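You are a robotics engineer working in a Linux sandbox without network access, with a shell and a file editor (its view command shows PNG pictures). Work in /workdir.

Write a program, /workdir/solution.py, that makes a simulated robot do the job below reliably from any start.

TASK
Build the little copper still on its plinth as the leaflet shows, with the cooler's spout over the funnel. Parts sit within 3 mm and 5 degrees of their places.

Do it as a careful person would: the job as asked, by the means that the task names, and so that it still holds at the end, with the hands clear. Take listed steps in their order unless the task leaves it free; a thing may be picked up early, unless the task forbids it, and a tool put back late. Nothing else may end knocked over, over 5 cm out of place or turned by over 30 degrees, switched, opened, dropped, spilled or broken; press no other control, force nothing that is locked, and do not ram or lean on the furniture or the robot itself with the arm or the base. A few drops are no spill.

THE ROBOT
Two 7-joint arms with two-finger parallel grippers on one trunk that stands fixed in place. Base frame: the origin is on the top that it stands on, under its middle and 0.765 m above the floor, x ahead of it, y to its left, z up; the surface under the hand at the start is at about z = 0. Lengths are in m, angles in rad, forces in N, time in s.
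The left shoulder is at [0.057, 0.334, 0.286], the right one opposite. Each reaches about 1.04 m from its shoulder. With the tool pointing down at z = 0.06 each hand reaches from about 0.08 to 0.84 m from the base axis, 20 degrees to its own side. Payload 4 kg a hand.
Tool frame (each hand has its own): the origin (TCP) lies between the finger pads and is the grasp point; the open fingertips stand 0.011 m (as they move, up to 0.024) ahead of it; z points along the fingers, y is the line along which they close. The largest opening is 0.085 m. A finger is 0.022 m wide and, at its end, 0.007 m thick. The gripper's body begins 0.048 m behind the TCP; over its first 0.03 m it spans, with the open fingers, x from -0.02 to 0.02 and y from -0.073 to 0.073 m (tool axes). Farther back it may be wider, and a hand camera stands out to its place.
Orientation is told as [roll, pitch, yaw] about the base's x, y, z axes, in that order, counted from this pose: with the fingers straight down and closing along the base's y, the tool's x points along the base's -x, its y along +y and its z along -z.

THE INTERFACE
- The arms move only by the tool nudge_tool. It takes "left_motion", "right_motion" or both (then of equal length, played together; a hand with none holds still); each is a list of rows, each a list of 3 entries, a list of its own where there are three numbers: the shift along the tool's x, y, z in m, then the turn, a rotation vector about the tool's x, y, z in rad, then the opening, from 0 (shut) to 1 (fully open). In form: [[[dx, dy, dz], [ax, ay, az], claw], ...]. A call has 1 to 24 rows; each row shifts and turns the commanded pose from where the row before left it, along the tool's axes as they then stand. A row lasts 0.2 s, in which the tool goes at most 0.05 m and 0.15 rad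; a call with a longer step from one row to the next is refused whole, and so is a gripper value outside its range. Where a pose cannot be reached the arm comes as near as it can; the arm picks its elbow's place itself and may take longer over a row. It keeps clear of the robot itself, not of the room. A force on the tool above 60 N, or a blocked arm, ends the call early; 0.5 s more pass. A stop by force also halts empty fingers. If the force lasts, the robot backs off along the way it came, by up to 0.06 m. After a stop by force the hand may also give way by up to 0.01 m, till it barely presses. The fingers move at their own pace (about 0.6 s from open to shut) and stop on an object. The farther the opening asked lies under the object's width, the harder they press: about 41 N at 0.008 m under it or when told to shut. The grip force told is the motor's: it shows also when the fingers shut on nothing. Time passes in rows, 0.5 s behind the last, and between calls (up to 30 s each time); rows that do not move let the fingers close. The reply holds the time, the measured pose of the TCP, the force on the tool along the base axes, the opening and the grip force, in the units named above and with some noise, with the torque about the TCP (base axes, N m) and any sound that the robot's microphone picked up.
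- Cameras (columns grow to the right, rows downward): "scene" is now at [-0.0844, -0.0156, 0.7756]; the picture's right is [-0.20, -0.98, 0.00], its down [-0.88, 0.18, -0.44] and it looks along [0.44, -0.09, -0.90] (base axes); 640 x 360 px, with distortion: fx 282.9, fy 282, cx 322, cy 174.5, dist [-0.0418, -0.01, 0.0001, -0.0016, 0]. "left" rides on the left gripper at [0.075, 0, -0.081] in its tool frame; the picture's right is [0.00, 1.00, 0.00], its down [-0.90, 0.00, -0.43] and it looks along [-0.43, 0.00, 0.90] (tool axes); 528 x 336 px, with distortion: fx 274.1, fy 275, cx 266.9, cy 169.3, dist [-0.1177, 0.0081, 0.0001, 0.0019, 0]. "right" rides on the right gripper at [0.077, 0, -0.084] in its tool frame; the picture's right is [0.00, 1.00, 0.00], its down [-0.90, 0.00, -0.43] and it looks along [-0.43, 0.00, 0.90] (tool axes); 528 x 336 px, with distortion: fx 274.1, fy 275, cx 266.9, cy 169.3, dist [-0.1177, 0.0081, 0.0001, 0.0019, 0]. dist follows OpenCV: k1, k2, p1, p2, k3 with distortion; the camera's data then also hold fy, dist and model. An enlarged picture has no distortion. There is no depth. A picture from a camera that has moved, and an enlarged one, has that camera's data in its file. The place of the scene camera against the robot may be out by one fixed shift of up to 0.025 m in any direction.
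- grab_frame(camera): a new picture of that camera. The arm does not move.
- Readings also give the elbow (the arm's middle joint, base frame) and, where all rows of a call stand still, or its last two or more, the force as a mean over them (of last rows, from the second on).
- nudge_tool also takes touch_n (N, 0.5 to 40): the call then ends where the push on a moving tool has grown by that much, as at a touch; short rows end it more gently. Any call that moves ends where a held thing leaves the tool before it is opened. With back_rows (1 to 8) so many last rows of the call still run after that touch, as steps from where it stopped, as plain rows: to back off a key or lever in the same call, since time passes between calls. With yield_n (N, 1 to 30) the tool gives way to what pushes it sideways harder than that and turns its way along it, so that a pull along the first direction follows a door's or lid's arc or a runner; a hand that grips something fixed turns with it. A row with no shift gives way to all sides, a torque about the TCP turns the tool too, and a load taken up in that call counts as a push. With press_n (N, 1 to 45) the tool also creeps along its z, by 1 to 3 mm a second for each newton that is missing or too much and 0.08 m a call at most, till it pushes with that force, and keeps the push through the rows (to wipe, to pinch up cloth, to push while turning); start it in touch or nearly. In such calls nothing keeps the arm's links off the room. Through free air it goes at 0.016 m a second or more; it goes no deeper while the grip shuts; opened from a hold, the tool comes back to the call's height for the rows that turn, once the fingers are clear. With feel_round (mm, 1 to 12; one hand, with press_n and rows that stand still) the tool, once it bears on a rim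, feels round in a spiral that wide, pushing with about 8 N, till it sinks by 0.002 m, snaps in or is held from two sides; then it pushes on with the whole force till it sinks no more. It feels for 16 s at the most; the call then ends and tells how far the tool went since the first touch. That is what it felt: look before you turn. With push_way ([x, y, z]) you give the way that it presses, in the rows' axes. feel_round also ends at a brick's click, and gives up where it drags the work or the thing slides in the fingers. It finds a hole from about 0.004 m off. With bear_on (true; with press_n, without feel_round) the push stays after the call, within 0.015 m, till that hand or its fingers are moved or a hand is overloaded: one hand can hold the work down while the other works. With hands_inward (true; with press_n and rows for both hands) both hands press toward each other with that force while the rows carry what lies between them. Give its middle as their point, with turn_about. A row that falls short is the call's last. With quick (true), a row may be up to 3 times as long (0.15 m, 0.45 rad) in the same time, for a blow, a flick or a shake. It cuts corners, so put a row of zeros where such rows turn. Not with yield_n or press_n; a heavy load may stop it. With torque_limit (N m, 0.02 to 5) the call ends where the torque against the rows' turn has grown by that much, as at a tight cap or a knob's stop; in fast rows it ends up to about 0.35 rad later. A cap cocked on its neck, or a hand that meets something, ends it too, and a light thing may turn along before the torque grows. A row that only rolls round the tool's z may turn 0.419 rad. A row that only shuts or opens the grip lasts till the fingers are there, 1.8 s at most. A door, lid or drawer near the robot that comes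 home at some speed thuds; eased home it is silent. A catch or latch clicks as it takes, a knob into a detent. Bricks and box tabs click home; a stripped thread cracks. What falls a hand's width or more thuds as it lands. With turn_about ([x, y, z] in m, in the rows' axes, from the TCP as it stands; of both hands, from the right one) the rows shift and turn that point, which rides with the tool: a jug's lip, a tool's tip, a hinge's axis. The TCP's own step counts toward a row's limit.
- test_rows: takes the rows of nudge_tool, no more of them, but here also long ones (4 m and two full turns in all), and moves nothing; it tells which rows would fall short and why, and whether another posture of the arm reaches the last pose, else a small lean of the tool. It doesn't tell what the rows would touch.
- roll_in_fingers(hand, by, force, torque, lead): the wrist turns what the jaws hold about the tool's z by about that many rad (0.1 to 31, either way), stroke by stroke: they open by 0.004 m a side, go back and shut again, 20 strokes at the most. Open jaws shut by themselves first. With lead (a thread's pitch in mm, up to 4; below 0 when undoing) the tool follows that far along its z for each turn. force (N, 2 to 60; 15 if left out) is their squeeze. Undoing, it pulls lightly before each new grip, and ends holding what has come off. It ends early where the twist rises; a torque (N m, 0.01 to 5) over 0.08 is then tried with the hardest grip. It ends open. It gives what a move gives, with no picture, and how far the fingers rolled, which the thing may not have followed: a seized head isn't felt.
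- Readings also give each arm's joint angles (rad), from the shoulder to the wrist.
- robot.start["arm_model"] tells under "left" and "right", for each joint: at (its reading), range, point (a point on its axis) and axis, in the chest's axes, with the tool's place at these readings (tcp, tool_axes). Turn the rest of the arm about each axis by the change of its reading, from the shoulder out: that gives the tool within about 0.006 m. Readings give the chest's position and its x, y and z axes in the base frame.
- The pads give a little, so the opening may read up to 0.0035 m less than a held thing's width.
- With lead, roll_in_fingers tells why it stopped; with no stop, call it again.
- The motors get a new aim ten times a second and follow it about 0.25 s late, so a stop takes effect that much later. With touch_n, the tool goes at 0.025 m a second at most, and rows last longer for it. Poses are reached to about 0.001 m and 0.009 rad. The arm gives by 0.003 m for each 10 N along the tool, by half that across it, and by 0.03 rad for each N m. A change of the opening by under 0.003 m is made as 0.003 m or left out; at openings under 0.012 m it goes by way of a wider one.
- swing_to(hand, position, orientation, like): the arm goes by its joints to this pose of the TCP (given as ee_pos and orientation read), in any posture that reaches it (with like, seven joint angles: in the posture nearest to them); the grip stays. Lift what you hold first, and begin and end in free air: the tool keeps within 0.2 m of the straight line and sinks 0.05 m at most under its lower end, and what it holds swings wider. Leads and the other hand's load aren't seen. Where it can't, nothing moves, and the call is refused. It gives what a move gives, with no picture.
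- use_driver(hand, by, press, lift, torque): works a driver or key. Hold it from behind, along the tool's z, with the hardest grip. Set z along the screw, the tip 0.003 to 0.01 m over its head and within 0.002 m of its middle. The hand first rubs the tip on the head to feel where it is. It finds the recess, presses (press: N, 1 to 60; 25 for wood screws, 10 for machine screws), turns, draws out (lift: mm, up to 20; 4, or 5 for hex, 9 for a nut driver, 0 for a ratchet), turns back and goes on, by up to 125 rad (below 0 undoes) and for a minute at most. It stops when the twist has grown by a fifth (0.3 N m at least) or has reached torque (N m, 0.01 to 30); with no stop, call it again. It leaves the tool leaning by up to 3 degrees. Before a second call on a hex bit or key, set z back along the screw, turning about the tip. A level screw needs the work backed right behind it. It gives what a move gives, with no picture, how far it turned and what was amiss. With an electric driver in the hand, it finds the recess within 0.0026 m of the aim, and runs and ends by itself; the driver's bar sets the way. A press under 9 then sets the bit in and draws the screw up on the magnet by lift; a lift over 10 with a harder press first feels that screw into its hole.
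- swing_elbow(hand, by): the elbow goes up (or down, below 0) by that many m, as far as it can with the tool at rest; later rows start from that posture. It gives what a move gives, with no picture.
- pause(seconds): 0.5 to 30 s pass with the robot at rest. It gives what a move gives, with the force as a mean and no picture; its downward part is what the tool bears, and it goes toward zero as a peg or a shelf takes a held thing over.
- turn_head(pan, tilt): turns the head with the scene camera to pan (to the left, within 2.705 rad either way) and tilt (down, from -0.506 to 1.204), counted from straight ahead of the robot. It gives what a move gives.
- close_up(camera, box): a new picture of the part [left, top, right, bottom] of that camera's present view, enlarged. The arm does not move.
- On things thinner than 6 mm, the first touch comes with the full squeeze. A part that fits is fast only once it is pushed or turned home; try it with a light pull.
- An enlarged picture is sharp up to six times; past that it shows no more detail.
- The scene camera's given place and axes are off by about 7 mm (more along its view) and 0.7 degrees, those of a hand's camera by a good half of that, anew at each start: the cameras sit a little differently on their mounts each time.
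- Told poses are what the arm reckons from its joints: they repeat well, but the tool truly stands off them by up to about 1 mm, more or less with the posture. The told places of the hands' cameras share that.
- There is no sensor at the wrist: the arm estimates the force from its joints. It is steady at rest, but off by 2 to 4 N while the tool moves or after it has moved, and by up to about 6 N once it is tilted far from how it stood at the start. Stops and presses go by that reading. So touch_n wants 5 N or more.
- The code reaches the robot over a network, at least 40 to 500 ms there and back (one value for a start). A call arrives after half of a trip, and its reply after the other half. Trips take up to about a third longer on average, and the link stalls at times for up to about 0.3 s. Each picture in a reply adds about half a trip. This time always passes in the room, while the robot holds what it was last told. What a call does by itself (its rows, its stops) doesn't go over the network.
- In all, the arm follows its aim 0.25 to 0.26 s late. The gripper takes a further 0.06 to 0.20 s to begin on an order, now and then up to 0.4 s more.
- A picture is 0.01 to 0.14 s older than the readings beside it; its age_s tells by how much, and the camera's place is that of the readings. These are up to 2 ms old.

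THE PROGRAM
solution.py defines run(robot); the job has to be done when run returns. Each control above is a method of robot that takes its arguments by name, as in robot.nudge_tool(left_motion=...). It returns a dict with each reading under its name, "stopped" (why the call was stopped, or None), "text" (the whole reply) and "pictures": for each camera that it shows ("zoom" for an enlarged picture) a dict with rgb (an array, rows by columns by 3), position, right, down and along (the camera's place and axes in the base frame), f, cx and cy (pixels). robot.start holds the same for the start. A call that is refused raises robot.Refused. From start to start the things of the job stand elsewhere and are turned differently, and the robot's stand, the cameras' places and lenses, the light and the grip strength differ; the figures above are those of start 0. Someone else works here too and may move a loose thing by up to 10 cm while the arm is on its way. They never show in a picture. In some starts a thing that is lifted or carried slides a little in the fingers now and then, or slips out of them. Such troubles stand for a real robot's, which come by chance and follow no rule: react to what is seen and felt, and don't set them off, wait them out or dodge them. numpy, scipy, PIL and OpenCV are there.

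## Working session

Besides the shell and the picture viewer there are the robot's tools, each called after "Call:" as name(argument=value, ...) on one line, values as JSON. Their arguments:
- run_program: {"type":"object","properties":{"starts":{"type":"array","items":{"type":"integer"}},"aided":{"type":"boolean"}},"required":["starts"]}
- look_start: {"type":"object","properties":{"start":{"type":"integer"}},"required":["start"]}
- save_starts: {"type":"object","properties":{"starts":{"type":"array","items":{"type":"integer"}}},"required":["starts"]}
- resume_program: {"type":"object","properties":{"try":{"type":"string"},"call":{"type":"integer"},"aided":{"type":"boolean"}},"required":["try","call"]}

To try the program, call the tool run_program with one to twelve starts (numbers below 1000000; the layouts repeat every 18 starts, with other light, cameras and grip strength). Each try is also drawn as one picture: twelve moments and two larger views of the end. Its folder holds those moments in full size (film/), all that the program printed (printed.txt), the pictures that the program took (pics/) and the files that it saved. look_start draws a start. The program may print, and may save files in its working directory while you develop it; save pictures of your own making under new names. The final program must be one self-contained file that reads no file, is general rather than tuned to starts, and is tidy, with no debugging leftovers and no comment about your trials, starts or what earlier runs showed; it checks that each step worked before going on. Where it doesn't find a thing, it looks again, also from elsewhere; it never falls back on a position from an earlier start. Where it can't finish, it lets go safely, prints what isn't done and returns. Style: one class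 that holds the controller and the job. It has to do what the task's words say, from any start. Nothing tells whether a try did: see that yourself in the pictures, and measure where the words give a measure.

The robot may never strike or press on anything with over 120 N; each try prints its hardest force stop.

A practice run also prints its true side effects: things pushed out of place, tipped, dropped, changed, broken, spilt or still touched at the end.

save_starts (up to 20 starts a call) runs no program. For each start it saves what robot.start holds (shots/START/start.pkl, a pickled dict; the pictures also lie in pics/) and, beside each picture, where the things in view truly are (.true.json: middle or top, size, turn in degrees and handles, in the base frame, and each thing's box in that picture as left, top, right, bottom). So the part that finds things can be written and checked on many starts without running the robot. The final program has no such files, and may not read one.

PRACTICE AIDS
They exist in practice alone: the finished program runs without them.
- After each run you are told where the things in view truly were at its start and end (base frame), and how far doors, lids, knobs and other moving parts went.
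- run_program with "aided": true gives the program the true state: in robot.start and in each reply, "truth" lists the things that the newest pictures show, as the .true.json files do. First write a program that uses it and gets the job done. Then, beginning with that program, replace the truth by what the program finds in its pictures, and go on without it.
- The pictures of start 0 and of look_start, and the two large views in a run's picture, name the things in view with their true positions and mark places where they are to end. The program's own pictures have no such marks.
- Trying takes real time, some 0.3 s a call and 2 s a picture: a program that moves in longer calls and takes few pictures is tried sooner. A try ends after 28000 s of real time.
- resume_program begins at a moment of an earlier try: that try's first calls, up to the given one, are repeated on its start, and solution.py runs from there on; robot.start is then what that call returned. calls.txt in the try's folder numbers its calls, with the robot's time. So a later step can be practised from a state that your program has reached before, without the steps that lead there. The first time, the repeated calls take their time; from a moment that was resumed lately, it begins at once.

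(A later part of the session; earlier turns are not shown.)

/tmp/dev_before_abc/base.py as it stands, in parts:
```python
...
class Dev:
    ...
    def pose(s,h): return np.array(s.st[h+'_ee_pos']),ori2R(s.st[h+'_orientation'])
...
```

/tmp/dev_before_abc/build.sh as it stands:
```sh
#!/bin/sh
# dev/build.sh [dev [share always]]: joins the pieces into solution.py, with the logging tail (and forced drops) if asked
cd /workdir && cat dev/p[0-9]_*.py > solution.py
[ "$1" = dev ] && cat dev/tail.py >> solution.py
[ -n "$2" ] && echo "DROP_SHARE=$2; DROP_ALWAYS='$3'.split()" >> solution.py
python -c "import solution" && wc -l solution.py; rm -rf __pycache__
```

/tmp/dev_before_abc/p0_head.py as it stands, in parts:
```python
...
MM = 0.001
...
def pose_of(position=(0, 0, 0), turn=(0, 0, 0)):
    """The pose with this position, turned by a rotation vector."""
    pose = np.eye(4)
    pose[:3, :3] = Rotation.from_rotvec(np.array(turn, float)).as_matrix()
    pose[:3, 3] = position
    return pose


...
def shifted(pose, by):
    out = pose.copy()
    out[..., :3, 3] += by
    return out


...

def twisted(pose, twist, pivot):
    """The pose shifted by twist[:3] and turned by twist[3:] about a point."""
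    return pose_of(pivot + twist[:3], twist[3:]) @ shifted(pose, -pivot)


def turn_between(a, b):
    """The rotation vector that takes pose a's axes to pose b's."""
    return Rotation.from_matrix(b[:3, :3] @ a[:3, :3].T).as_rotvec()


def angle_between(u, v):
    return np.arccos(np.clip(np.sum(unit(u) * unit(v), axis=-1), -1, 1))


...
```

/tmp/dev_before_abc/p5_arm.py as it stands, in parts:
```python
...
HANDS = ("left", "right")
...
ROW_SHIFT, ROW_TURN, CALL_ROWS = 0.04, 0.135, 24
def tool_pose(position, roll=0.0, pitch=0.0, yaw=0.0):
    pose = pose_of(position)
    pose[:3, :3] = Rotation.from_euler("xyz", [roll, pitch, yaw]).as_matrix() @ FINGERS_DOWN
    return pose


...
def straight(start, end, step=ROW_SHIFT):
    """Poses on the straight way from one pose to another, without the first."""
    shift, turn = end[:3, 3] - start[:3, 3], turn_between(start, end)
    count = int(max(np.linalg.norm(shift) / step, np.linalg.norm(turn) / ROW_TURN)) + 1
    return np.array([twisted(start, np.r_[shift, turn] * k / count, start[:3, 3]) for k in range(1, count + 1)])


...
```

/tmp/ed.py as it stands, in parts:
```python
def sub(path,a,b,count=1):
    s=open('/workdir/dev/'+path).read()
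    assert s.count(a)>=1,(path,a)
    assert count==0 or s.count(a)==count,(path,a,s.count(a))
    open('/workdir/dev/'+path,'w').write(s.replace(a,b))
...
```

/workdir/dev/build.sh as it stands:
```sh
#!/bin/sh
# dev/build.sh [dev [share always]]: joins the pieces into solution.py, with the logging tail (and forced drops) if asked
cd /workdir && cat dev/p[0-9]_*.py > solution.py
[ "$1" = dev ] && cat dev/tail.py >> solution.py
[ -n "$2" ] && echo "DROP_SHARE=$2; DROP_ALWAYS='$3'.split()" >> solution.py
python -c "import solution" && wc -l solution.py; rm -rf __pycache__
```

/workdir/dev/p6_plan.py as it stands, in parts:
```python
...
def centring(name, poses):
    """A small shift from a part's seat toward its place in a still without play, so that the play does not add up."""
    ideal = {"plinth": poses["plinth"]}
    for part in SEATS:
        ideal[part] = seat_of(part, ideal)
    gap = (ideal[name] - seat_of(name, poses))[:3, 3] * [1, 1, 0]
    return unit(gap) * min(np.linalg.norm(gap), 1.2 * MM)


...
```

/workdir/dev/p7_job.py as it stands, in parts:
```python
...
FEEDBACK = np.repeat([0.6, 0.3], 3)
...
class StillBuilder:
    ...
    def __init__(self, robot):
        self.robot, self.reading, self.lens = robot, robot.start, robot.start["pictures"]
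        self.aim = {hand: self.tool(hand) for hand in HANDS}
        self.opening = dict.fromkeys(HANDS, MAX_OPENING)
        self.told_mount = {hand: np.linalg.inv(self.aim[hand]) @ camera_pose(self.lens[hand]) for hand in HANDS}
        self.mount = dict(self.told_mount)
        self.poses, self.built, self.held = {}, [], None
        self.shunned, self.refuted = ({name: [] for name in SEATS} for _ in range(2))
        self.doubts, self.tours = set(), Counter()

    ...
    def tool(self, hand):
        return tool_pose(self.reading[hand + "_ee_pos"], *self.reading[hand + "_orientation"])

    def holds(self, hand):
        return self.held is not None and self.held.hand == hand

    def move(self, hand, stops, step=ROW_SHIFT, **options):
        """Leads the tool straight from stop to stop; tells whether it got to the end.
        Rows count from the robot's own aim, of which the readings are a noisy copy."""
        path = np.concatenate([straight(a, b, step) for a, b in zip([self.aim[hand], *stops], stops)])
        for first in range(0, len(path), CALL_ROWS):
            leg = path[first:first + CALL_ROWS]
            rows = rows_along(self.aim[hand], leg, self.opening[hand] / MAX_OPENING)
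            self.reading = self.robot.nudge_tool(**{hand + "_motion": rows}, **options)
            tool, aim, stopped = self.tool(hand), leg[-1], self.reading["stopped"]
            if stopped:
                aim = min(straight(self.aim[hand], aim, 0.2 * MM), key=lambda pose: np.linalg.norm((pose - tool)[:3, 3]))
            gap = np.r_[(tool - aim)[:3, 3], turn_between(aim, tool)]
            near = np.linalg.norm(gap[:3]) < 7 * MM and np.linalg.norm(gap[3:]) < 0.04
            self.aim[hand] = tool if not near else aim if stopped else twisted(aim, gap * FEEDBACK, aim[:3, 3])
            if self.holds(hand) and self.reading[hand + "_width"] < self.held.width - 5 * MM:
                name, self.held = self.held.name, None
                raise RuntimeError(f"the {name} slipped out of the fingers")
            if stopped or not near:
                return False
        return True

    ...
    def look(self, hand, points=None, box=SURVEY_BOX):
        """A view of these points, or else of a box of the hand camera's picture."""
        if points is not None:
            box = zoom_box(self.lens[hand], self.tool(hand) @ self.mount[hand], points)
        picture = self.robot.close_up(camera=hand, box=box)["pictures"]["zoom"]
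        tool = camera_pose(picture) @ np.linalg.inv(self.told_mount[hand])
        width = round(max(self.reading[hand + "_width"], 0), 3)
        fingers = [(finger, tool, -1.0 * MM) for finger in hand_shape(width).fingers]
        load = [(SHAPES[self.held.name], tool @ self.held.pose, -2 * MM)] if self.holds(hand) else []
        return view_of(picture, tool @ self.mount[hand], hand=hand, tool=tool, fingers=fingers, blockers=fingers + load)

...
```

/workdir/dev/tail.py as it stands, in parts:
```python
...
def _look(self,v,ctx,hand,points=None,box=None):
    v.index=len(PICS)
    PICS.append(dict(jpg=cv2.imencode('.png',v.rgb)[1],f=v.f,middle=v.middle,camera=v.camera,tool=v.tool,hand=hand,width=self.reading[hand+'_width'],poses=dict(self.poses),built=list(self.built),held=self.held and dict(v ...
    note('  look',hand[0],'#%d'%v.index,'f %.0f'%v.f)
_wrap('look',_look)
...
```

```bash
cd /workdir && cat > /tmp/e1.py <<'E'
import sys; sys.path.insert(0,'/tmp')
from ed import *
J='/workdir/dev/p7_job.py'; H='/workdir/dev/p0_head.py'
sub(H,'''def twisted(pose, twist, pivot):
    """The pose shifted by twist[:3] and turned by twist[3:] about a point."""
    return pose_of(pivot + twist[:3], twist[3:]) @ shifted(pose, -pivot)
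''','''def twisted(pose, twist, pivot=None):
    """The pose shifted by twist[:3] and turned by twist[3:] about a point, or else about its origin."""
    pivot = pose[:3, 3] if pivot is None else pivot
    return pose_of(pivot + twist[:3], twist[3:]) @ shifted(pose, -pivot)
''')
sub(H,'''def angle_between(u, v):''','''def twist_between(a, b):
    return np.r_[(b - a)[:3, 3], turn_between(a, b)]


def angle_between(u, v):''')
sub(J,'''        self.aim = {hand: self.tool(hand) for hand in HANDS}
''','''        self.reading_error = {hand: np.zeros(6) for hand in HANDS}
        self.aim = {hand: self.tool(hand) for hand in HANDS}
''')
sub(J,'''        self.mount = dict(self.told_mount)
''','''        for mount in self.told_mount.values():
            mount[1, 3] = 0  # the camera rides midway between the fingers
        self.mount = dict(self.told_mount)
''')
sub(J,'''        return tool_pose(self.reading[hand + "_ee_pos"], *self.reading[hand + "_orientation"])
''','''        return twisted(tool_pose(self.reading[hand + "_ee_pos"], *self.reading[hand + "_orientation"]), -self.reading_error[hand])
''')
sub(J,'''            gap = np.r_[(tool - aim)[:3, 3], turn_between(aim, tool)]
''','''            gap = twist_between(aim, tool)
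''')
sub(J,'''twisted(aim, gap * FEEDBACK, aim[:3, 3])''','''twisted(aim, gap * FEEDBACK)''')
sub(J,'''        """A view of these points, or else of a box of the hand camera's picture."""
''','''        """A view of these points, or else of a box of the hand camera's picture. The arm's readings and
        the camera's told place differ a little, with the posture; from here on the camera's word holds."""
''')
sub(J,'''        width = round(max(self.reading[hand + "_width"], 0), 3)
''','''        gap = twist_between(self.tool(hand), tool)
        self.reading_error[hand] -= gap
        self.aim[hand] = twisted(self.aim[hand], gap)
        width = round(max(self.reading[hand + "_width"], 0), 3)
''')
A='/workdir/dev/p5_arm.py'
sub(A,'''    shift, turn = end[:3, 3] - start[:3, 3], turn_between(start, end)
    count = int(max(np.linalg.norm(shift) / step, np.linalg.norm(turn) / ROW_TURN)) + 1
    return np.array([twisted(start, np.r_[shift, turn] * k / count, start[:3, 3]) for k in range(1, count + 1)])
''','''    twist = twist_between(start, end)
    count = int(max(np.linalg.norm(twist[:3]) / step, np.linalg.norm(twist[3:]) / ROW_TURN)) + 1
    return np.array([twisted(start, twist * k / count) for k in range(1, count + 1)])
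''')
sub('/workdir/dev/p6_plan.py','min(np.linalg.norm(gap), 1.2 * MM)','min(np.linalg.norm(gap), 1 * MM)')
sub('/workdir/dev/tail.py',"""'f %.0f'%v.f)""","""'f %.0f'%v.f,'rerr',self.reading_error[hand]*1000)""")
E
python /tmp/e1.py && dev/build.sh dev
```

```text
Traceback (most recent call last):
  File "/tmp/e1.py", line 4, in <module>
    sub(H,'''def twisted(pose, twist, pivot):
    ~~~^^^^^^^^^^^^^^^^^^^^^^^^^^^^^^^^^^^^^^
  File "/tmp/ed.py", line 2, in sub
    s=open('/workdir/dev/'+path).read()
      ~~~~^^^^^^^^^^^^^^^^^^^^^^
FileNotFoundError: [Errno 2] No such file or directory: '/workdir/dev//workdir/dev/p0_head.py'
```

Call:
run_program(starts=[25,28,31,32,33,34])

```text
start 25: the program ran to its end; ended at 34 s after 28 calls; force stops 0; side effects: none; picture: runs/026_start25/film.png
truly, at the start (base frame, m): copper still plinth middle [0.275, -0.096, 0.015], turned -91.0 degrees; spirit lamp middle [0.184, 0.14, 0.019], turned 17.0 degrees; wick holder middle [0.323, 0.203, 0.023], turned -175.0 degrees; still stove middle [0.162, 0.279, 0.032], turned 50.0 degrees; still boiler middle [0.435, 0.281, 0.046], turned 82.0 degrees; still seal ring middle [0.294, 0.287, 0.013], turned 131.0 degrees; still column middle [0.271, 0.098, 0.031], turned 174.0 degrees; lavender basket middle [0.366, 0.14, 0.034], turned 88.0 degrees; still head middle [0.331, -0.304, 0.038], turned -91.0 degrees; lavender water flask middle [0.229, -0.272, 0.033], turned 66.0 degrees; tiny enamel funnel middle [0.351, -0.386, 0.023], turned -142.0 degrees; cooler pedestal middle [0.208, -0.482, 0.048], turned 78.0 degrees; little cooler tub middle [0.308, -0.476, 0.042], turned 33.0 degrees; cooling coil middle [0.234, -0.374, 0.045], turned 0.0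 degrees; swan neck pipe middle [0.414, -0.379, 0.051], turned -91.0 degrees; still thermometer middle [0.407, 0.078, 0.02], turned 10.0 degrees
truly, at the end (base frame, m): copper still plinth middle [0.275, -0.096, 0.015], turned -91.0 degrees; spirit lamp middle [0.184, 0.14, 0.019], turned 17.0 degrees; wick holder middle [0.323, 0.203, 0.023], turned -175.0 degrees; still stove middle [0.162, 0.279, 0.032], turned 50.0 degrees; still boiler middle [0.435, 0.281, 0.046], turned 82.0 degrees; still seal ring middle [0.294, 0.287, 0.013], turned 131.0 degrees; still column middle [0.271, 0.098, 0.031], turned 174.0 degrees; lavender basket middle [0.366, 0.14, 0.034], turned 88.0 degrees; still head middle [0.331, -0.304, 0.038], turned -91.0 degrees; lavender water flask middle [0.229, -0.272, 0.033], turned 66.0 degrees; tiny enamel funnel middle [0.351, -0.386, 0.023], turned -142.0 degrees; cooler pedestal middle [0.208, -0.482, 0.048], turned 78.0 degrees; little cooler tub middle [0.308, -0.476, 0.042], turned 33.0 degrees; cooling coil middle [0.234, -0.374, 0.045], turned 0.0 degrees; swan neck pipe middle [0.414, -0.379, 0.051], turned -91.0 degrees; still thermometer middle [0.407, 0.078, 0.02], turned 10.0 degrees
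 1541.94] ee [458.6  34.1 250.3] cam [381.2  34.5 334.5]
start right [ 77.6   0.2 -83.8] [-348.25 -348.99 1543.11] ee [ 444.8 -312.6  310.3] cam [ 367.2 -312.4  394.1]
['stopped', 'text', '1.35 times; it has an f, cx and cy of its own', 'pictures']
still left [ 77.2   0.4 -84.2] [-349.88 -349.57 1541.84] ee [458.6  34.1 250.3] cam [381.4  34.5 334.5]
still left [ 77.2   0.3 -84.2] [-349.54 -349.56 1542.02] ee [458.6  34.1 250.3] cam [381.4  34.4 334.5]
still right [ 77.8   0.  -83.8] [-348.21 -349.29 1543.66] ee [ 444.8 -312.6  310.3] cam [ 367.  -312.6  394.1]
still right [ 77.8   0.  -83.8] [-348.23 -349.2  1543.6 ] ee [ 444.8 -312.6  310.3] cam [ 367.  -312.6  394.1]
yaw165 move left [ 76.4   -0.44 -84.28] [-349.71 -348.57 1542.58] ee [232.9 357.1 294. ] cam [307.1 337.2 377.9]
yaw165 move left [ 76.5   -0.47 -84.28] [-349.99 -348.49 1542.62] ee [232.9 357.1 294. ] cam [307.2 337.2 377.9]
yaw165 grab left [ 76.47  -0.57 -84.28] [-350.11 -348.51 1542.71] ee [232.9 357.1 294. ] cam [307.2 337.3 377.9]
aim [233.   357.   294.18]
yaw90 move left [ 76.4    0.31 -84.5 ] [-348.43 -348.26 1541.67] ee [290.7 316.5 293.8] cam [290.8 240.1 378.3]
yaw90 move left [ 76.4    0.31 -84.5 ] [-348.21 -348.44 1541.41] ee [290.7 316.5 293.8] cam [290.8 240.1 378.3]
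yaw90 grab left [ 76.5    0.31 -84.6 ] [-348.24 -348.63 1541.39] ee [290.7 316.5 293.8] cam [290.8 240.  378.4]
aim [290.57 316.5  294.06]
yaw25 move left [ 77.3    0.32 -84.19] [-348.8  -349.89 1541.71] ee [408.  353.9 293.3] cam [338.  321.9 377.8]
yaw25 move left [ 77.3    0.32 -84.29] [-349.01 -349.99 1541.39] ee [408.  353.9 293.3] cam [338.  321.9 377.9]
yaw25 grab left [ 77.3    0.32 -84.29] [-349.08 -350.09 1541.25] ee [408.  353.9 293.3] cam [338.  321.9 377.9]
aim [407.97 353.93 293.76]
yaw20 move left [ 77.05   0.24 -84.27] [-349.71 -347.78 1542.54] ee [283.4 318.1 294.1] cam [222.8 295.9 388.3]
yaw20 move left [ 76.92   0.3  -84.29] [-349.8  -347.72 1542.54] ee [283.4 318.1 294.1] cam [222.9 296.  388.3]
yaw20 grab left [ 76.92   0.3  -84.29] [-349.72 -347.64 1542.5 ] ee [283.4 318.1 294.1] cam [222.9 296.  388.3]
aim [283.42 318.12 293.93]
yaw-15 move left [ 77.38   0.33 -84.5 ] [-347.96 -349.34 1542.6 ] ee [331.8  61.5 275. ] cam [257.1  81.7 359.5]
yaw-15 move left [ 77.38   0.33 -84.5 ] [-348.02 -349.38 1542.49] ee [331.8  61.5 275. ] cam [257.1  81.7 359.5]
yaw-15 grab left [ 77.38   0.33 -84.5 ] [-348.11 -349.45 1542.59] ee [331.8  61.5 275. ] cam [257.1  81.7 359.5]
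aim [331.72  61.65 275.03]

start 28: the program ran to its end; ended at 40 s after 28 calls; force stops 0; side effects: none; picture: runs/026_start28/film.png
truly, at the start (base frame, m): copper still plinth middle [0.278, 0.018, 0.015], turned -96.0 degrees; spirit lamp middle [0.237, 0.208, 0.019], turned 7.0 degrees; wick holder middle [0.201, 0.281, 0.023], turned -91.0 degrees; still stove middle [0.209, 0.359, 0.035], turned -91.0 degrees; still boiler middle [0.448, 0.33, 0.046], turned 37.0 degrees; still seal ring middle [0.298, 0.357, 0.013], turned -91.0 degrees; still column middle [0.318, 0.211, 0.031], turned -4.0 degrees; lavender basket middle [0.395, 0.215, 0.034], turned -91.0 degrees; still head middle [0.273, -0.191, 0.038], turned -111.0 degrees; lavender water flask middle [0.163, -0.299, 0.033], turned 121.0 degrees; tiny enamel funnel middle [0.344, -0.215, 0.023], turned -9.0 degrees; cooler pedestal middle [0.188, -0.376, 0.048], turned -71.0 degrees; little cooler tub middle [0.314, -0.354, 0.042], turned -76.0 degrees; cooling coil middle [0.271, -0.272, 0.045], turned -91.0 degrees; swan neck pipe middle [0.414, -0.279, 0.051], turned -91.0 degrees; still thermometer middle [0.245, 0.261, 0.02], turned -147.0 degrees
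truly, at the end (base frame, m): copper still plinth middle [0.278, 0.018, 0.015], turned -96.0 degrees; spirit lamp middle [0.237, 0.208, 0.019], turned 7.0 degrees; wick holder middle [0.201, 0.281, 0.023], turned -91.0 degrees; still stove middle [0.209, 0.359, 0.035], turned -91.0 degrees; still boiler middle [0.448, 0.33, 0.046], turned 37.0 degrees; still seal ring middle [0.298, 0.357, 0.013], turned -91.0 degrees; still column middle [0.318, 0.211, 0.031], turned -4.0 degrees; lavender basket middle [0.395, 0.215, 0.034], turned -91.0 degrees; still head middle [0.273, -0.191, 0.038], turned -111.0 degrees; lavender water flask middle [0.163, -0.299, 0.033], turned 121.0 degrees; tiny enamel funnel middle [0.344, -0.215, 0.023], turned -9.0 degrees; cooler pedestal middle [0.188, -0.376, 0.048], turned -71.0 degrees; little cooler tub middle [0.314, -0.354, 0.042], turned -76.0 degrees; cooling coil middle [0.271, -0.272, 0.045], turned -91.0 degrees; swan neck pipe middle [0.414, -0.279, 0.051], turned -91.0 degrees; still thermometer middle [0.245, 0.261, 0.02], turned -147.0 degrees
12] ee [383.6 253.7 329.1] cam [306.7 253.3 413.2]
start right [ 76.8  -1.1 -83.7] [-348.94 -347.98 1541.21] ee [ 362.6 -100.   344.8] cam [ 285.8 -101.1  428.5]
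['stopped', 'text', '1.35 times; it has an f, cx and cy of its own', 'pictures']
still left [ 77.    -0.55 -84.1 ] [-347.75 -346.92 1541.34] ee [383.6 253.7 329.1] cam [306.6 253.4 413.2]
still left [ 77.    -0.55 -84.1 ] [-348.02 -347.21 1541.25] ee [383.6 253.7 329.1] cam [306.6 253.4 413.2]
still right [ 76.8  -1.1 -83.7] [-349.02 -347.9  1541.21] ee [ 362.6 -100.   344.8] cam [ 285.8 -101.1  428.5]
still right [ 76.8  -1.1 -83.7] [-348.98 -347.94 1541.23] ee [ 362.6 -100.   344.8] cam [ 285.8 -101.1  428.5]
yaw165 move left [ 76.71   0.62 -83.9 ] [-348.72 -349.21 1541.06] ee [233.5 355.6 294.8] cam [307.5 335.4 378.7]
yaw165 move left [ 76.78   0.5  -83.9 ] [-348.96 -349.11 1541.11] ee [233.5 355.6 294.8] cam [307.6 335.5 378.7]
yaw165 grab left [ 76.78   0.5  -83.9 ] [-349.1  -349.13 1541.05] ee [233.5 355.6 294.8] cam [307.6 335.5 378.7]
aim [233.17 355.79 294.78]
yaw90 move left [ 77.41   0.37 -83.88] [-349.5  -349.17 1542.47] ee [290.2 316.4 295.4] cam [289.8 238.9 379.2]
yaw90 move left [ 77.41   0.37 -83.88] [-349.52 -349.21 1542.42] ee [290.2 316.4 295.4] cam [289.8 238.9 379.2]
yaw90 grab left [ 77.41   0.27 -83.88] [-349.57 -349.09 1542.38] ee [290.2 316.4 295.4] cam [289.9 238.9 379.2]
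aim [289.91 316.54 295.14]
yaw25 move left [ 77.82  -0.46 -84.14] [-350.01 -348.18 1541.65] ee [408.8 354.6 294.6] cam [338.6 321.4 378.9]
yaw25 move left [ 77.82  -0.46 -84.24] [-350.17 -348.29 1541.49] ee [408.8 354.6 294.6] cam [338.6 321.4 379. ]
yaw25 grab left [ 77.82  -0.46 -84.24] [-350.13 -348.26 1541.5 ] ee [408.8 354.6 294.6] cam [338.6 321.4 379. ]
aim [408.39 354.71 294.66]
yaw20 move left [ 76.96  -0.55 -84.04] [-348.9  -346.65 1541.93] ee [283.2 319.  293.9] cam [222.3 296.7 387.6]
yaw20 move left [ 76.87  -0.58 -84.05] [-348.8  -346.62 1541.95] ee [283.2 319.  293.9] cam [222.4 296.7 387.6]
yaw20 grab left [ 76.87  -0.58 -84.05] [-348.8  -346.63 1542.  ] ee [283.2 319.  293.9] cam [222.4 296.7 387.6]
aim [283.29 319.03 293.91]
yaw-15 move left [ 77.11  -0.33 -84.05] [-347.77 -347.63 1541.6 ] ee [331.9  62.1 276.1] cam [257.1  81.5 360. ]
yaw-15 move left [ 77.13  -0.23 -84.15] [-347.96 -347.66 1541.49] ee [331.9  62.1 276.1] cam [257.1  81.6 360.1]
yaw-15 grab left [ 77.13  -0.23 -84.15] [-347.98 -347.52 1541.39] ee [331.9  62.1 276.1] cam [257.1  81.6 360.1]
aim [331.96  62.33 275.8 ]

start 31: the program ran to its end; ended at 43 s after 28 calls; force stops 0; side effects: none; picture: runs/026_start31/film.png
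truly, at the start (base frame, m): copper still plinth middle [0.275, 0.054, 0.015], turned -91.0 degrees; spirit lamp middle [0.232, 0.226, 0.019], turned 98.0 degrees; wick holder middle [0.211, 0.284, 0.023], turned -5.0 degrees; still stove middle [0.163, 0.437, 0.031], turned 134.0 degrees; still boiler middle [0.425, 0.39, 0.046], turned 107.0 degrees; still seal ring middle [0.297, 0.45, 0.011], turned 107.0 degrees; still column middle [0.297, 0.259, 0.031], turned -91.0 degrees; lavender basket middle [0.392, 0.233, 0.034], turned -5.0 degrees; still head middle [0.326, -0.147, 0.038], turned -89.0 degrees; lavender water flask middle [0.246, -0.119, 0.033], turned -36.0 degrees; tiny enamel funnel middle [0.159, -0.211, 0.023], turned 172.0 degrees; cooler pedestal middle [0.174, -0.315, 0.048], turned 120.0 degrees; little cooler tub middle [0.292, -0.318, 0.042], turned 106.0 degrees; cooling coil middle [0.27, -0.218, 0.045], turned -89.0 degrees; swan neck pipe middle [0.413, -0.219, 0.051], turned -89.0 degrees; still thermometer middle [0.254, 0.35, 0.02], turned 137.0 degrees
truly, at the end (base frame, m): copper still plinth middle [0.275, 0.054, 0.015], turned -91.0 degrees; spirit lamp middle [0.232, 0.226, 0.019], turned 98.0 degrees; wick holder middle [0.211, 0.284, 0.023], turned -5.0 degrees; still stove middle [0.163, 0.437, 0.031], turned 134.0 degrees; still boiler middle [0.425, 0.39, 0.046], turned 107.0 degrees; still seal ring middle [0.297, 0.45, 0.011], turned 107.0 degrees; still column middle [0.297, 0.259, 0.031], turned -91.0 degrees; lavender basket middle [0.392, 0.233, 0.034], turned -5.0 degrees; still head middle [0.326, -0.147, 0.038], turned -89.0 degrees; lavender water flask middle [0.246, -0.119, 0.033], turned -36.0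 degrees; tiny enamel funnel middle [0.159, -0.211, 0.023], turned 172.0 degrees; cooler pedestal middle [0.174, -0.315, 0.048], turned 120.0 degrees; little cooler tub middle [0.292, -0.318, 0.042], turned 106.0 degrees; cooling coil middle [0.27, -0.218, 0.045], turned -89.0 degrees; swan neck pipe middle [0.413, -0.219, 0.051], turned -89.0 degrees; still thermometer middle [0.254, 0.35, 0.02], turned 137.0 degrees
.23 1543.61] ee [461.7 486.5 293.7] cam [384.8 486.6 377.9]
start right [ 77.6    0.16 -84.1 ] [-348.19 -350.19 1544.  ] ee [375.9 -16.4 335.5] cam [298.3 -16.4 419.6]
['stopped', 'text', '1.35 times; it has an f, cx and cy of its own', 'pictures']
still left [ 76.6    0.15 -84.2 ] [-348.1  -350.49 1544.71] ee [461.7 486.5 293.7] cam [385.1 486.5 377.9]
still left [ 76.6    0.15 -84.3 ] [-348.09 -350.47 1544.39] ee [461.7 486.5 293.7] cam [385.1 486.5 378. ]
still right [ 77.6    0.06 -84.1 ] [-348.26 -350.24 1544.46] ee [375.9 -16.4 335.5] cam [298.3 -16.5 419.6]
still right [ 77.6    0.16 -84.2 ] [-348.38 -350.21 1544.03] ee [375.9 -16.4 335.5] cam [298.3 -16.4 419.7]
yaw165 move left [ 76.7   -0.51 -84.4 ] [-350.92 -347.12 1543.99] ee [231.  356.  294.1] cam [305.1 336.2 378.5]
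yaw165 move left [ 76.67  -0.61 -84.4 ] [-351.09 -347.1  1544.04] ee [231.  356.  294.1] cam [305.1 336.3 378.5]
yaw165 grab left [ 76.77  -0.64 -84.4 ] [-351.25 -347.15 1544.14] ee [231.  356.  294.1] cam [305.2 336.3 378.5]
aim [231.88 356.05 294.27]
yaw90 move left [ 76.54   0.08 -84.29] [-347.56 -347.38 1542.36] ee [289.3 315.7 294.2] cam [289.1 239.5 378.8]
yaw90 move left [ 76.54   0.08 -84.39] [-347.49 -347.57 1542.19] ee [289.3 315.7 294.2] cam [289.1 239.5 378.9]
yaw90 grab left [ 76.54   0.08 -84.39] [-347.53 -347.6  1542.18] ee [289.3 315.7 294.2] cam [289.1 239.5 378.9]
aim [289.45 315.91 294.33]
yaw25 move left [ 76.85   0.14 -83.95] [-348.48 -350.14 1541.87] ee [407.1 354.2 294.8] cam [337.6 321.8 378.9]
yaw25 move left [ 76.98   0.09 -83.95] [-348.66 -350.31 1541.64] ee [407.1 354.2 294.8] cam [337.5 321.7 378.9]
yaw25 grab left [ 76.98   0.09 -83.95] [-348.69 -350.34 1541.57] ee [407.1 354.2 294.8] cam [337.5 321.7 378.9]
aim [407.21 354.31 294.69]
yaw20 move left [ 76.74   0.3  -84.35] [-347.59 -349.23 1543.39] ee [282.7 318.8 293.6] cam [222.4 297.  387.9]
yaw20 move left [ 76.5    0.33 -84.28] [-347.51 -349.13 1543.31] ee [282.7 318.8 293.6] cam [222.6 297.1 387.8]
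yaw20 grab left [ 76.5    0.33 -84.28] [-347.51 -349.13 1543.35] ee [282.7 318.8 293.6] cam [222.6 297.1 387.8]
aim [282.81 318.77 293.67]
yaw-15 move left [ 77.02   0.15 -84.05] [-348.23 -350.83 1541.67] ee [330.4  62.2 275.2] cam [255.9  82.4 359.1]
yaw-15 move left [ 77.     0.05 -84.15] [-348.45 -351.08 1541.7 ] ee [330.4  62.2 275.2] cam [255.9  82.3 359.2]
yaw-15 grab left [ 77.     0.05 -84.15] [-348.39 -350.95 1541.66] ee [330.4  62.2 275.2] cam [255.9  82.3 359.2]
aim [330.85  62.35 275.17]

start 32: the program ran to its end; ended at 32 s after 28 calls; force stops 0; side effects: none; picture: runs/026_start32/film.png
truly, at the start (base frame, m): copper still plinth middle [0.281, 0.01, 0.015], turned -90.0 degrees; spirit lamp middle [0.231, 0.215, 0.019], turned -87.0 degrees; wick holder middle [0.262, 0.286, 0.023], turned -111.0 degrees; still stove middle [0.198, 0.369, 0.035], turned 120.0 degrees; still boiler middle [0.453, 0.351, 0.046], turned -155.0 degrees; still seal ring middle [0.297, 0.37, 0.013], turned 14.0 degrees; still column middle [0.338, 0.2, 0.031], turned 48.0 degrees; lavender basket middle [0.419, 0.236, 0.034], turned -87.0 degrees; still head middle [0.339, -0.258, 0.038], turned -2.0 degrees; lavender water flask middle [0.163, -0.174, 0.033], turned -37.0 degrees; tiny enamel funnel middle [0.189, -0.269, 0.023], turned -91.0 degrees; cooler pedestal middle [0.182, -0.424, 0.022], turned 0.0 degrees; little cooler tub middle [0.314, -0.353, 0.042], turned -76.0 degrees; cooling coil middle [0.258, -0.219, 0.045], turned 9.0 degrees; swan neck pipe middle [0.414, -0.279, 0.051], turned -91.0 degrees; still thermometer middle [0.332, 0.297, 0.02], turned -77.0 degrees
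truly, at the end (base frame, m): copper still plinth middle [0.281, 0.01, 0.015], turned -90.0 degrees; spirit lamp middle [0.231, 0.215, 0.019], turned -87.0 degrees; wick holder middle [0.262, 0.286, 0.023], turned -111.0 degrees; still stove middle [0.198, 0.369, 0.035], turned 120.0 degrees; still boiler middle [0.453, 0.351, 0.046], turned -155.0 degrees; still seal ring middle [0.297, 0.37, 0.013], turned 14.0 degrees; still column middle [0.338, 0.2, 0.031], turned 48.0 degrees; lavender basket middle [0.419, 0.236, 0.034], turned -87.0 degrees; still head middle [0.339, -0.258, 0.038], turned -2.0 degrees; lavender water flask middle [0.163, -0.174, 0.033], turned -37.0 degrees; tiny enamel funnel middle [0.189, -0.269, 0.023], turned -91.0 degrees; cooler pedestal middle [0.182, -0.424, 0.022], turned 0.0 degrees; little cooler tub middle [0.314, -0.353, 0.042], turned -76.0 degrees; cooling coil middle [0.258, -0.219, 0.045], turned 9.0 degrees; swan neck pipe middle [0.414, -0.279, 0.051], turned -91.0 degrees; still thermometer middle [0.332, 0.297, 0.02], turned -77.0 degrees
1.04 -349.01 1542.1 ] ee [433.2 328.6 283.4] cam [356.6 328.7 367.3]
start right [ 77.2   0.7 -83.9] [-351.4  -349.77 1542.26] ee [452.9 -79.6 297.5] cam [375.7 -78.9 381.4]
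['stopped', 'text', '1.35 times; it has an f, cx and cy of its own', 'pictures']
still left [ 76.23   0.   -84.05] [-351.55 -349.43 1542.18] ee [433.2 328.6 283.4] cam [356.8 328.6 367.3]
still left [ 76.23  -0.1  -84.15] [-351.33 -349.3  1542.27] ee [433.2 328.6 283.4] cam [356.8 328.5 367.4]
still right [ 77.3   0.6 -84. ] [-351.42 -349.79 1542.68] ee [452.9 -79.6 297.5] cam [375.6 -79.  381.5]
still right [ 77.2   0.6 -84. ] [-351.49 -349.86 1542.67] ee [452.9 -79.6 297.5] cam [375.7 -79.  381.5]
yaw165 move left [ 76.84  -0.78 -83.85] [-347.9  -348.77 1543.62] ee [233.8 357.4 293.5] cam [308.4 338.3 377.2]
yaw165 move left [ 76.93  -0.81 -83.85] [-348.12 -348.79 1543.82] ee [233.8 357.4 293.5] cam [308.5 338.3 377.2]
yaw165 grab left [ 76.91  -0.9  -83.85] [-348.27 -348.82 1543.87] ee [233.8 357.4 293.5] cam [308.5 338.4 377.2]
aim [234.03 357.14 293.92]
yaw90 move left [ 76.32  -0.24 -84.38] [-348.59 -350.31 1542.29] ee [290.7 315.1 295. ] cam [290.8 238.7 379.3]
yaw90 move left [ 76.32  -0.24 -84.38] [-348.58 -350.44 1542.08] ee [290.7 315.1 295. ] cam [290.8 238.7 379.3]
yaw90 grab left [ 76.32  -0.24 -84.38] [-348.53 -350.49 1542.02] ee [290.7 315.1 295. ] cam [290.8 238.7 379.3]
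aim [290.65 315.17 294.82]
yaw25 move left [ 76.51   0.6  -84.1 ] [-350.41 -351.69 1542.5 ] ee [407.2 352.9 294.5] cam [337.7 320.9 378.6]
yaw25 move left [ 76.55   0.51 -84.1 ] [-350.49 -351.7  1542.26] ee [407.2 352.9 294.5] cam [337.7 320.8 378.6]
yaw25 grab left [ 76.65   0.56 -84.2 ] [-350.57 -351.83 1541.99] ee [407.2 352.9 294.5] cam [337.6 320.8 378.7]
aim [407.08 353.04 294.52]
yaw20 move left [ 76.08   0.4  -84.16] [-350.52 -350.2  1543.46] ee [282.  317.9 294. ] cam [221.9 296.  387.7]
yaw20 move left [ 75.95   0.46 -84.18] [-350.48 -350.13 1543.42] ee [282.  317.9 294. ] cam [222.  296.1 387.7]
yaw20 grab left [ 75.86   0.42 -84.19] [-350.43 -350.05 1543.42] ee [282.  317.9 294. ] cam [222.1 296.1 387.7]
aim [282.16 317.75 293.97]
yaw-15 move left [ 76.6    1.04 -84.1 ] [-350.8  -348.81 1542.15] ee [330.2  61.3 275.1] cam [256.5  82.2 359.2]
yaw-15 move left [ 76.63   1.14 -84.1 ] [-350.8  -348.75 1541.93] ee [330.2  61.3 275.1] cam [256.5  82.3 359.2]
yaw-15 grab left [ 76.72   1.11 -84.1 ] [-350.9  -348.82 1541.92] ee [330.2  61.3 275.1] cam [256.4  82.3 359.2]
aim [330.27  61.58 275.12]

start 33: the program ran to its end; ended at 32 s after 28 calls; force stops 0; side effects: none; picture: runs/026_start33/film.png
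truly, at the start (base frame, m): copper still plinth middle [0.327, 0.001, 0.015], turned -105.0 degrees; spirit lamp middle [0.205, 0.21, 0.019], turned -91.0 degrees; wick holder middle [0.201, 0.281, 0.023], turned -91.0 degrees; still stove middle [0.208, 0.411, 0.032], turned -178.0 degrees; still boiler middle [0.411, 0.36, 0.046], turned 66.0 degrees; still seal ring middle [0.297, 0.357, 0.013], turned -91.0 degrees; still column middle [0.297, 0.209, 0.031], turned -91.0 degrees; lavender basket middle [0.393, 0.196, 0.034], turned -124.0 degrees; still head middle [0.353, -0.256, 0.038], turned -16.0 degrees; lavender water flask middle [0.237, -0.202, 0.033], turned 104.0 degrees; tiny enamel funnel middle [0.159, -0.187, 0.015], turned -132.0 degrees; cooler pedestal middle [0.209, -0.378, 0.048], turned 103.0 degrees; little cooler tub middle [0.32, -0.371, 0.042], turned 174.0 degrees; cooling coil middle [0.271, -0.272, 0.045], turned -91.0 degrees; swan neck pipe middle [0.414, -0.279, 0.051], turned -91.0 degrees; still thermometer middle [0.276, 0.282, 0.02], turned -91.0 degrees
truly, at the end (base frame, m): copper still plinth middle [0.327, 0.001, 0.015], turned -105.0 degrees; spirit lamp middle [0.205, 0.21, 0.019], turned -91.0 degrees; wick holder middle [0.201, 0.281, 0.023], turned -91.0 degrees; still stove middle [0.208, 0.411, 0.032], turned -178.0 degrees; still boiler middle [0.411, 0.36, 0.046], turned 66.0 degrees; still seal ring middle [0.297, 0.357, 0.013], turned -91.0 degrees; still column middle [0.297, 0.209, 0.031], turned -91.0 degrees; lavender basket middle [0.393, 0.196, 0.034], turned -124.0 degrees; still head middle [0.353, -0.256, 0.038], turned -16.0 degrees; lavender water flask middle [0.237, -0.202, 0.033], turned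 104.0 degrees; tiny enamel funnel middle [0.159, -0.187, 0.015], turned -132.0 degrees; cooler pedestal middle [0.209, -0.378, 0.048], turned 103.0 degrees; little cooler tub middle [0.32, -0.371, 0.042], turned 174.0 degrees; cooling coil middle [0.271, -0.272, 0.045], turned -91.0 degrees; swan neck pipe middle [0.414, -0.279, 0.051], turned -91.0 degrees; still thermometer middle [0.276, 0.282, 0.02], turned -91.0 degrees
99.8 225.8 331.7] cam [323.3 224.9 416.1]
start right [ 76.    -0.73 -83.9 ] [-349.08 -349.81 1542.63] ee [ 436.4 -144.8  292. ] cam [ 360.4 -145.7  375.9]
['stopped', 'text', '1.35 times; it has an f, cx and cy of its own', 'pictures']
still left [ 76.48  -1.2  -84.32] [-348.96 -349.52 1543.94] ee [399.8 225.8 331.7] cam [323.4 224.6 416.1]
still left [ 76.48  -1.2  -84.32] [-349.03 -349.33 1544.21] ee [399.8 225.8 331.7] cam [323.4 224.6 416.1]
still right [ 76.    -0.83 -83.9 ] [-348.91 -349.87 1543.04] ee [ 436.4 -144.8  292. ] cam [ 360.4 -145.8  375.9]
still right [ 76.    -0.83 -83.9 ] [-348.97 -349.95 1542.98] ee [ 436.4 -144.8  292. ] cam [ 360.4 -145.8  375.9]
yaw165 move left [ 77.28   0.47 -84.1 ] [-350.01 -349.13 1543.63] ee [233.6 355.9 293.5] cam [308.  335.  377.6]
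yaw165 move left [ 77.35   0.35 -84.1 ] [-350.26 -349.1  1543.73] ee [233.6 355.9 293.5] cam [308.1 335.1 377.6]
yaw165 grab left [ 77.35   0.35 -84.1 ] [-350.35 -349.12 1543.73] ee [233.6 355.9 293.5] cam [308.1 335.1 377.6]
aim [233.51 355.72 293.86]
yaw90 move left [ 77.65  -0.04 -84.03] [-349.53 -349.57 1542.54] ee [289.4 315.9 294.7] cam [290.1 238.  378.5]
yaw90 move left [ 77.65  -0.04 -84.13] [-349.51 -349.71 1542.36] ee [289.4 315.9 294.7] cam [290.1 238.  378.6]
yaw90 grab left [ 77.65  -0.04 -84.13] [-349.51 -349.78 1542.32] ee [289.4 315.9 294.7] cam [290.1 238.  378.6]
aim [289.27 315.9  294.58]
yaw25 move left [ 76.94  -0.83 -84.2 ] [-350.21 -348.23 1543.72] ee [406.2 355.1 294.6] cam [336.6 322.3 378.8]
yaw25 move left [ 76.53  -1.13 -84.4 ] [-350.82 -348.96 1543.  ] ee [406.2 355.1 294.6] cam [337.1 322.2 379. ]
yaw25 grab left [ 76.3   -1.12 -84.  ] [-350.86 -348.45 1543.86] ee [406.2 355.1 294.6] cam [337.3 322.3 378.6]
aim [406.45 355.01 294.52]
yaw20 move left [ 77.03  -0.77 -83.9 ] [-349.33 -347.77 1543.07] ee [282.8 318.5 293.7] cam [222.3 295.4 387.4]
yaw20 move left [ 76.93  -0.8  -83.92] [-349.25 -347.69 1543.03] ee [282.8 318.5 293.7] cam [222.4 295.4 387.4]
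yaw20 grab left [ 76.9   -0.71 -83.92] [-349.21 -347.71 1543.04] ee [282.8 318.5 293.7] cam [222.4 295.5 387.4]
aim [282.66 318.76 293.69]
yaw-15 move left [ 76.5   -0.42 -83.85] [-349.35 -348.4  1543.02] ee [331.5  63.1 274.6] cam [257.3  82.4 358.3]
yaw-15 move left [ 76.53  -0.33 -83.95] [-349.51 -348.42 1542.84] ee [331.5  63.1 274.6] cam [257.3  82.5 358.4]
yaw-15 grab left [ 76.53  -0.33 -83.95] [-349.66 -348.49 1542.79] ee [331.5  63.1 274.6] cam [257.3  82.5 358.4]
aim [331.44  63.17 274.76]

start 34: the program ran to its end; ended at 29 s after 28 calls; force stops 0; side effects: none; picture: runs/026_start34/film.png
truly, at the start (base frame, m): copper still plinth middle [0.279, 0.009, 0.015], turned -97.0 degrees; spirit lamp middle [0.223, 0.226, 0.019], turned -93.0 degrees; wick holder middle [0.196, 0.277, 0.023], turned -90.0 degrees; still stove middle [0.202, 0.344, 0.035], turned -46.0 degrees; still boiler middle [0.427, 0.378, 0.046], turned -63.0 degrees; still seal ring middle [0.314, 0.399, 0.013], turned 170.0 degrees; still column middle [0.313, 0.203, 0.031], turned 38.0 degrees; lavender basket middle [0.413, 0.226, 0.034], turned -93.0 degrees; still head middle [0.331, -0.204, 0.038], turned -91.0 degrees; lavender water flask middle [0.22, -0.18, 0.033], turned -58.0 degrees; tiny enamel funnel middle [0.204, -0.248, 0.023], turned 109.0 degrees; cooler pedestal middle [0.175, -0.381, 0.048], turned 164.0 degrees; little cooler tub middle [0.277, -0.392, 0.042], turned 23.0 degrees; cooling coil middle [0.271, -0.272, 0.045], turned -91.0 degrees; swan neck pipe middle [0.414, -0.279, 0.051], turned -91.0 degrees; still thermometer middle [0.317, 0.304, 0.02], turned 78.0 degrees
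truly, at the end (base frame, m): copper still plinth middle [0.279, 0.009, 0.015], turned -97.0 degrees; spirit lamp middle [0.223, 0.226, 0.019], turned -93.0 degrees; wick holder middle [0.196, 0.277, 0.023], turned -90.0 degrees; still stove middle [0.202, 0.344, 0.035], turned -46.0 degrees; still boiler middle [0.427, 0.378, 0.046], turned -63.0 degrees; still seal ring middle [0.314, 0.399, 0.013], turned 170.0 degrees; still column middle [0.313, 0.203, 0.031], turned 38.0 degrees; lavender basket middle [0.413, 0.226, 0.034], turned -93.0 degrees; still head middle [0.331, -0.204, 0.038], turned -91.0 degrees; lavender water flask middle [0.22, -0.18, 0.033], turned -58.0 degrees; tiny enamel funnel middle [0.204, -0.248, 0.023], turned 109.0 degrees; cooler pedestal middle [0.175, -0.381, 0.048], turned 164.0 degrees; little cooler tub middle [0.277, -0.392, 0.042], turned 23.0 degrees; cooling coil middle [0.271, -0.272, 0.045], turned -91.0 degrees; swan neck pipe middle [0.414, -0.279, 0.051], turned -91.0 degrees; still thermometer middle [0.317, 0.304, 0.02], turned 78.0 degrees
.   1541.57] ee [459.4 290.6 323.6] cam [383.1 290.5 407.9]
start right [ 76.13   0.45 -84.05] [-349.21 -347.3  1543.32] ee [453.9 -70.5 248.2] cam [377.6 -70.2 332.1]
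['stopped', 'text', '1.35 times; it has an f, cx and cy of its own', 'pictures']
still left [ 76.23   0.   -84.45] [-349.6  -346.78 1542.03] ee [459.4 290.6 323.6] cam [383.  290.6 407.9]
still left [ 76.23   0.   -84.45] [-349.75 -346.83 1541.96] ee [459.4 290.6 323.6] cam [383.  290.6 407.9]
still right [ 76.03   0.45 -83.95] [-349.4  -347.17 1543.27] ee [453.9 -70.5 248.2] cam [377.7 -70.2 332. ]
still right [ 76.03   0.45 -83.95] [-349.32 -347.18 1543.31] ee [453.9 -70.5 248.2] cam [377.7 -70.2 332. ]
yaw165 move left [ 77.46  -0.11 -84.09] [-348.4  -350.69 1541.55] ee [234.5 357.3 293.6] cam [309.9 337.8 377.3]
yaw165 move left [ 77.46  -0.11 -84.09] [-348.46 -350.66 1541.57] ee [234.5 357.3 293.6] cam [309.9 337.8 377.3]
yaw165 grab left [ 77.56  -0.13 -84.09] [-348.5  -350.69 1541.66] ee [234.5 357.3 293.6] cam [310.  337.8 377.3]
aim [234.23 357.09 293.9 ]
yaw90 move left [ 76.85  -0.7  -84.13] [-349.9  -348.59 1541.41] ee [290.8 315.7 294.3] cam [292.  238.6 378.2]
yaw90 move left [ 76.85  -0.6  -84.13] [-349.86 -348.61 1541.25] ee [290.8 315.7 294.3] cam [291.9 238.6 378.2]
yaw90 grab left [ 76.85  -0.6  -84.23] [-349.85 -348.68 1541.14] ee [290.8 315.7 294.3] cam [291.9 238.6 378.3]
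aim [290.66 315.74 294.32]
yaw25 move left [ 76.61   0.09 -84.25] [-349.04 -348.69 1541.09] ee [408.2 353.8 294.7] cam [338.5 321.6 378.8]
yaw25 move left [ 76.65  -0.   -84.25] [-349.15 -348.68 1540.96] ee [408.2 353.8 294.7] cam [338.5 321.5 378.8]
yaw25 grab left [ 76.65  -0.   -84.25] [-349.25 -348.7  1540.87] ee [408.2 353.8 294.7] cam [338.5 321.5 378.8]
aim [407.85 353.71 294.56]
yaw20 move left [ 76.14  -0.16 -84.53] [-350.09 -346.92 1541.64] ee [282.2 317.2 293.8] cam [222.4 295.  388. ]
yaw20 move left [ 76.05  -0.19 -84.54] [-350.09 -346.92 1541.64] ee [282.2 317.2 293.8] cam [222.5 295.  388. ]
yaw20 grab left [ 76.05  -0.19 -84.54] [-350.09 -346.92 1541.64] ee [282.2 317.2 293.8] cam [222.5 295.  388. ]
aim [282.45 317.45 293.74]
yaw-15 move left [ 76.3    0.33 -84.45] [-348.96 -347.34 1541.59] ee [330.6  62.2 274.8] cam [257.2  82.4 359.4]
yaw-15 move left [ 76.32   0.43 -84.45] [-348.81 -347.32 1541.35] ee [330.6  62.2 274.8] cam [257.2  82.5 359.4]
yaw-15 grab left [ 76.32   0.43 -84.45] [-348.89 -347.29 1541.22] ee [330.6  62.2 274.8] cam [257.2  82.5 359.4]
aim [330.72  62.12 274.86]
```

```bash
cd /workdir && sed -i 's#/workdir/dev/##g' /tmp/e1.py && python /tmp/e1.py && dev/build.sh dev && grep -n 'reading_error\|twist_between' solution.py && tail -8 solution.py | cut -c1-120
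```

```text
1940 solution.py
72:def twist_between(a, b):
940:    twist = twist_between(start, end)
1324:        self.reading_error = {hand: np.zeros(6) for hand in HANDS}
1338:        return twisted(tool_pose(self.reading[hand + "_ee_pos"], *self.reading[hand + "_orientation"]), -self.reading_error[hand])
1354:            gap = twist_between(aim, tool)
1427:        gap = twist_between(self.tool(hand), tool)
1428:        self.reading_error[hand] -= gap
1902:    note('  look',hand[0],'#%d'%v.index,'f %.0f'%v.f,'rerr',self.reading_error[hand]*1000)
def run(robot):
    rng=np.random.default_rng(int(robot.start['pictures']['scene']['rgb'].sum()))
    DROP.update({n:int(rng.integers(3,15)) for n in SEATS if rng.random()<DROP_SHARE or n in DROP_ALWAYS})
    B[0]=b=StillBuilder(Spy(robot))
    try: b.build()
    except Exception: note(traceback.format_exc()); _print(traceback.format_exc()[-400:])
    _print('built',len(b.built),'sim %.0f real %.0f'%(b.reading['time'],time.time()-T0))
    open('log.txt','w').write('\n'.join(LOG)+'\n'); pickle.dump(dict(pics=PICS,mount=b.mount,told=b.told_mount,poses=b.p
```

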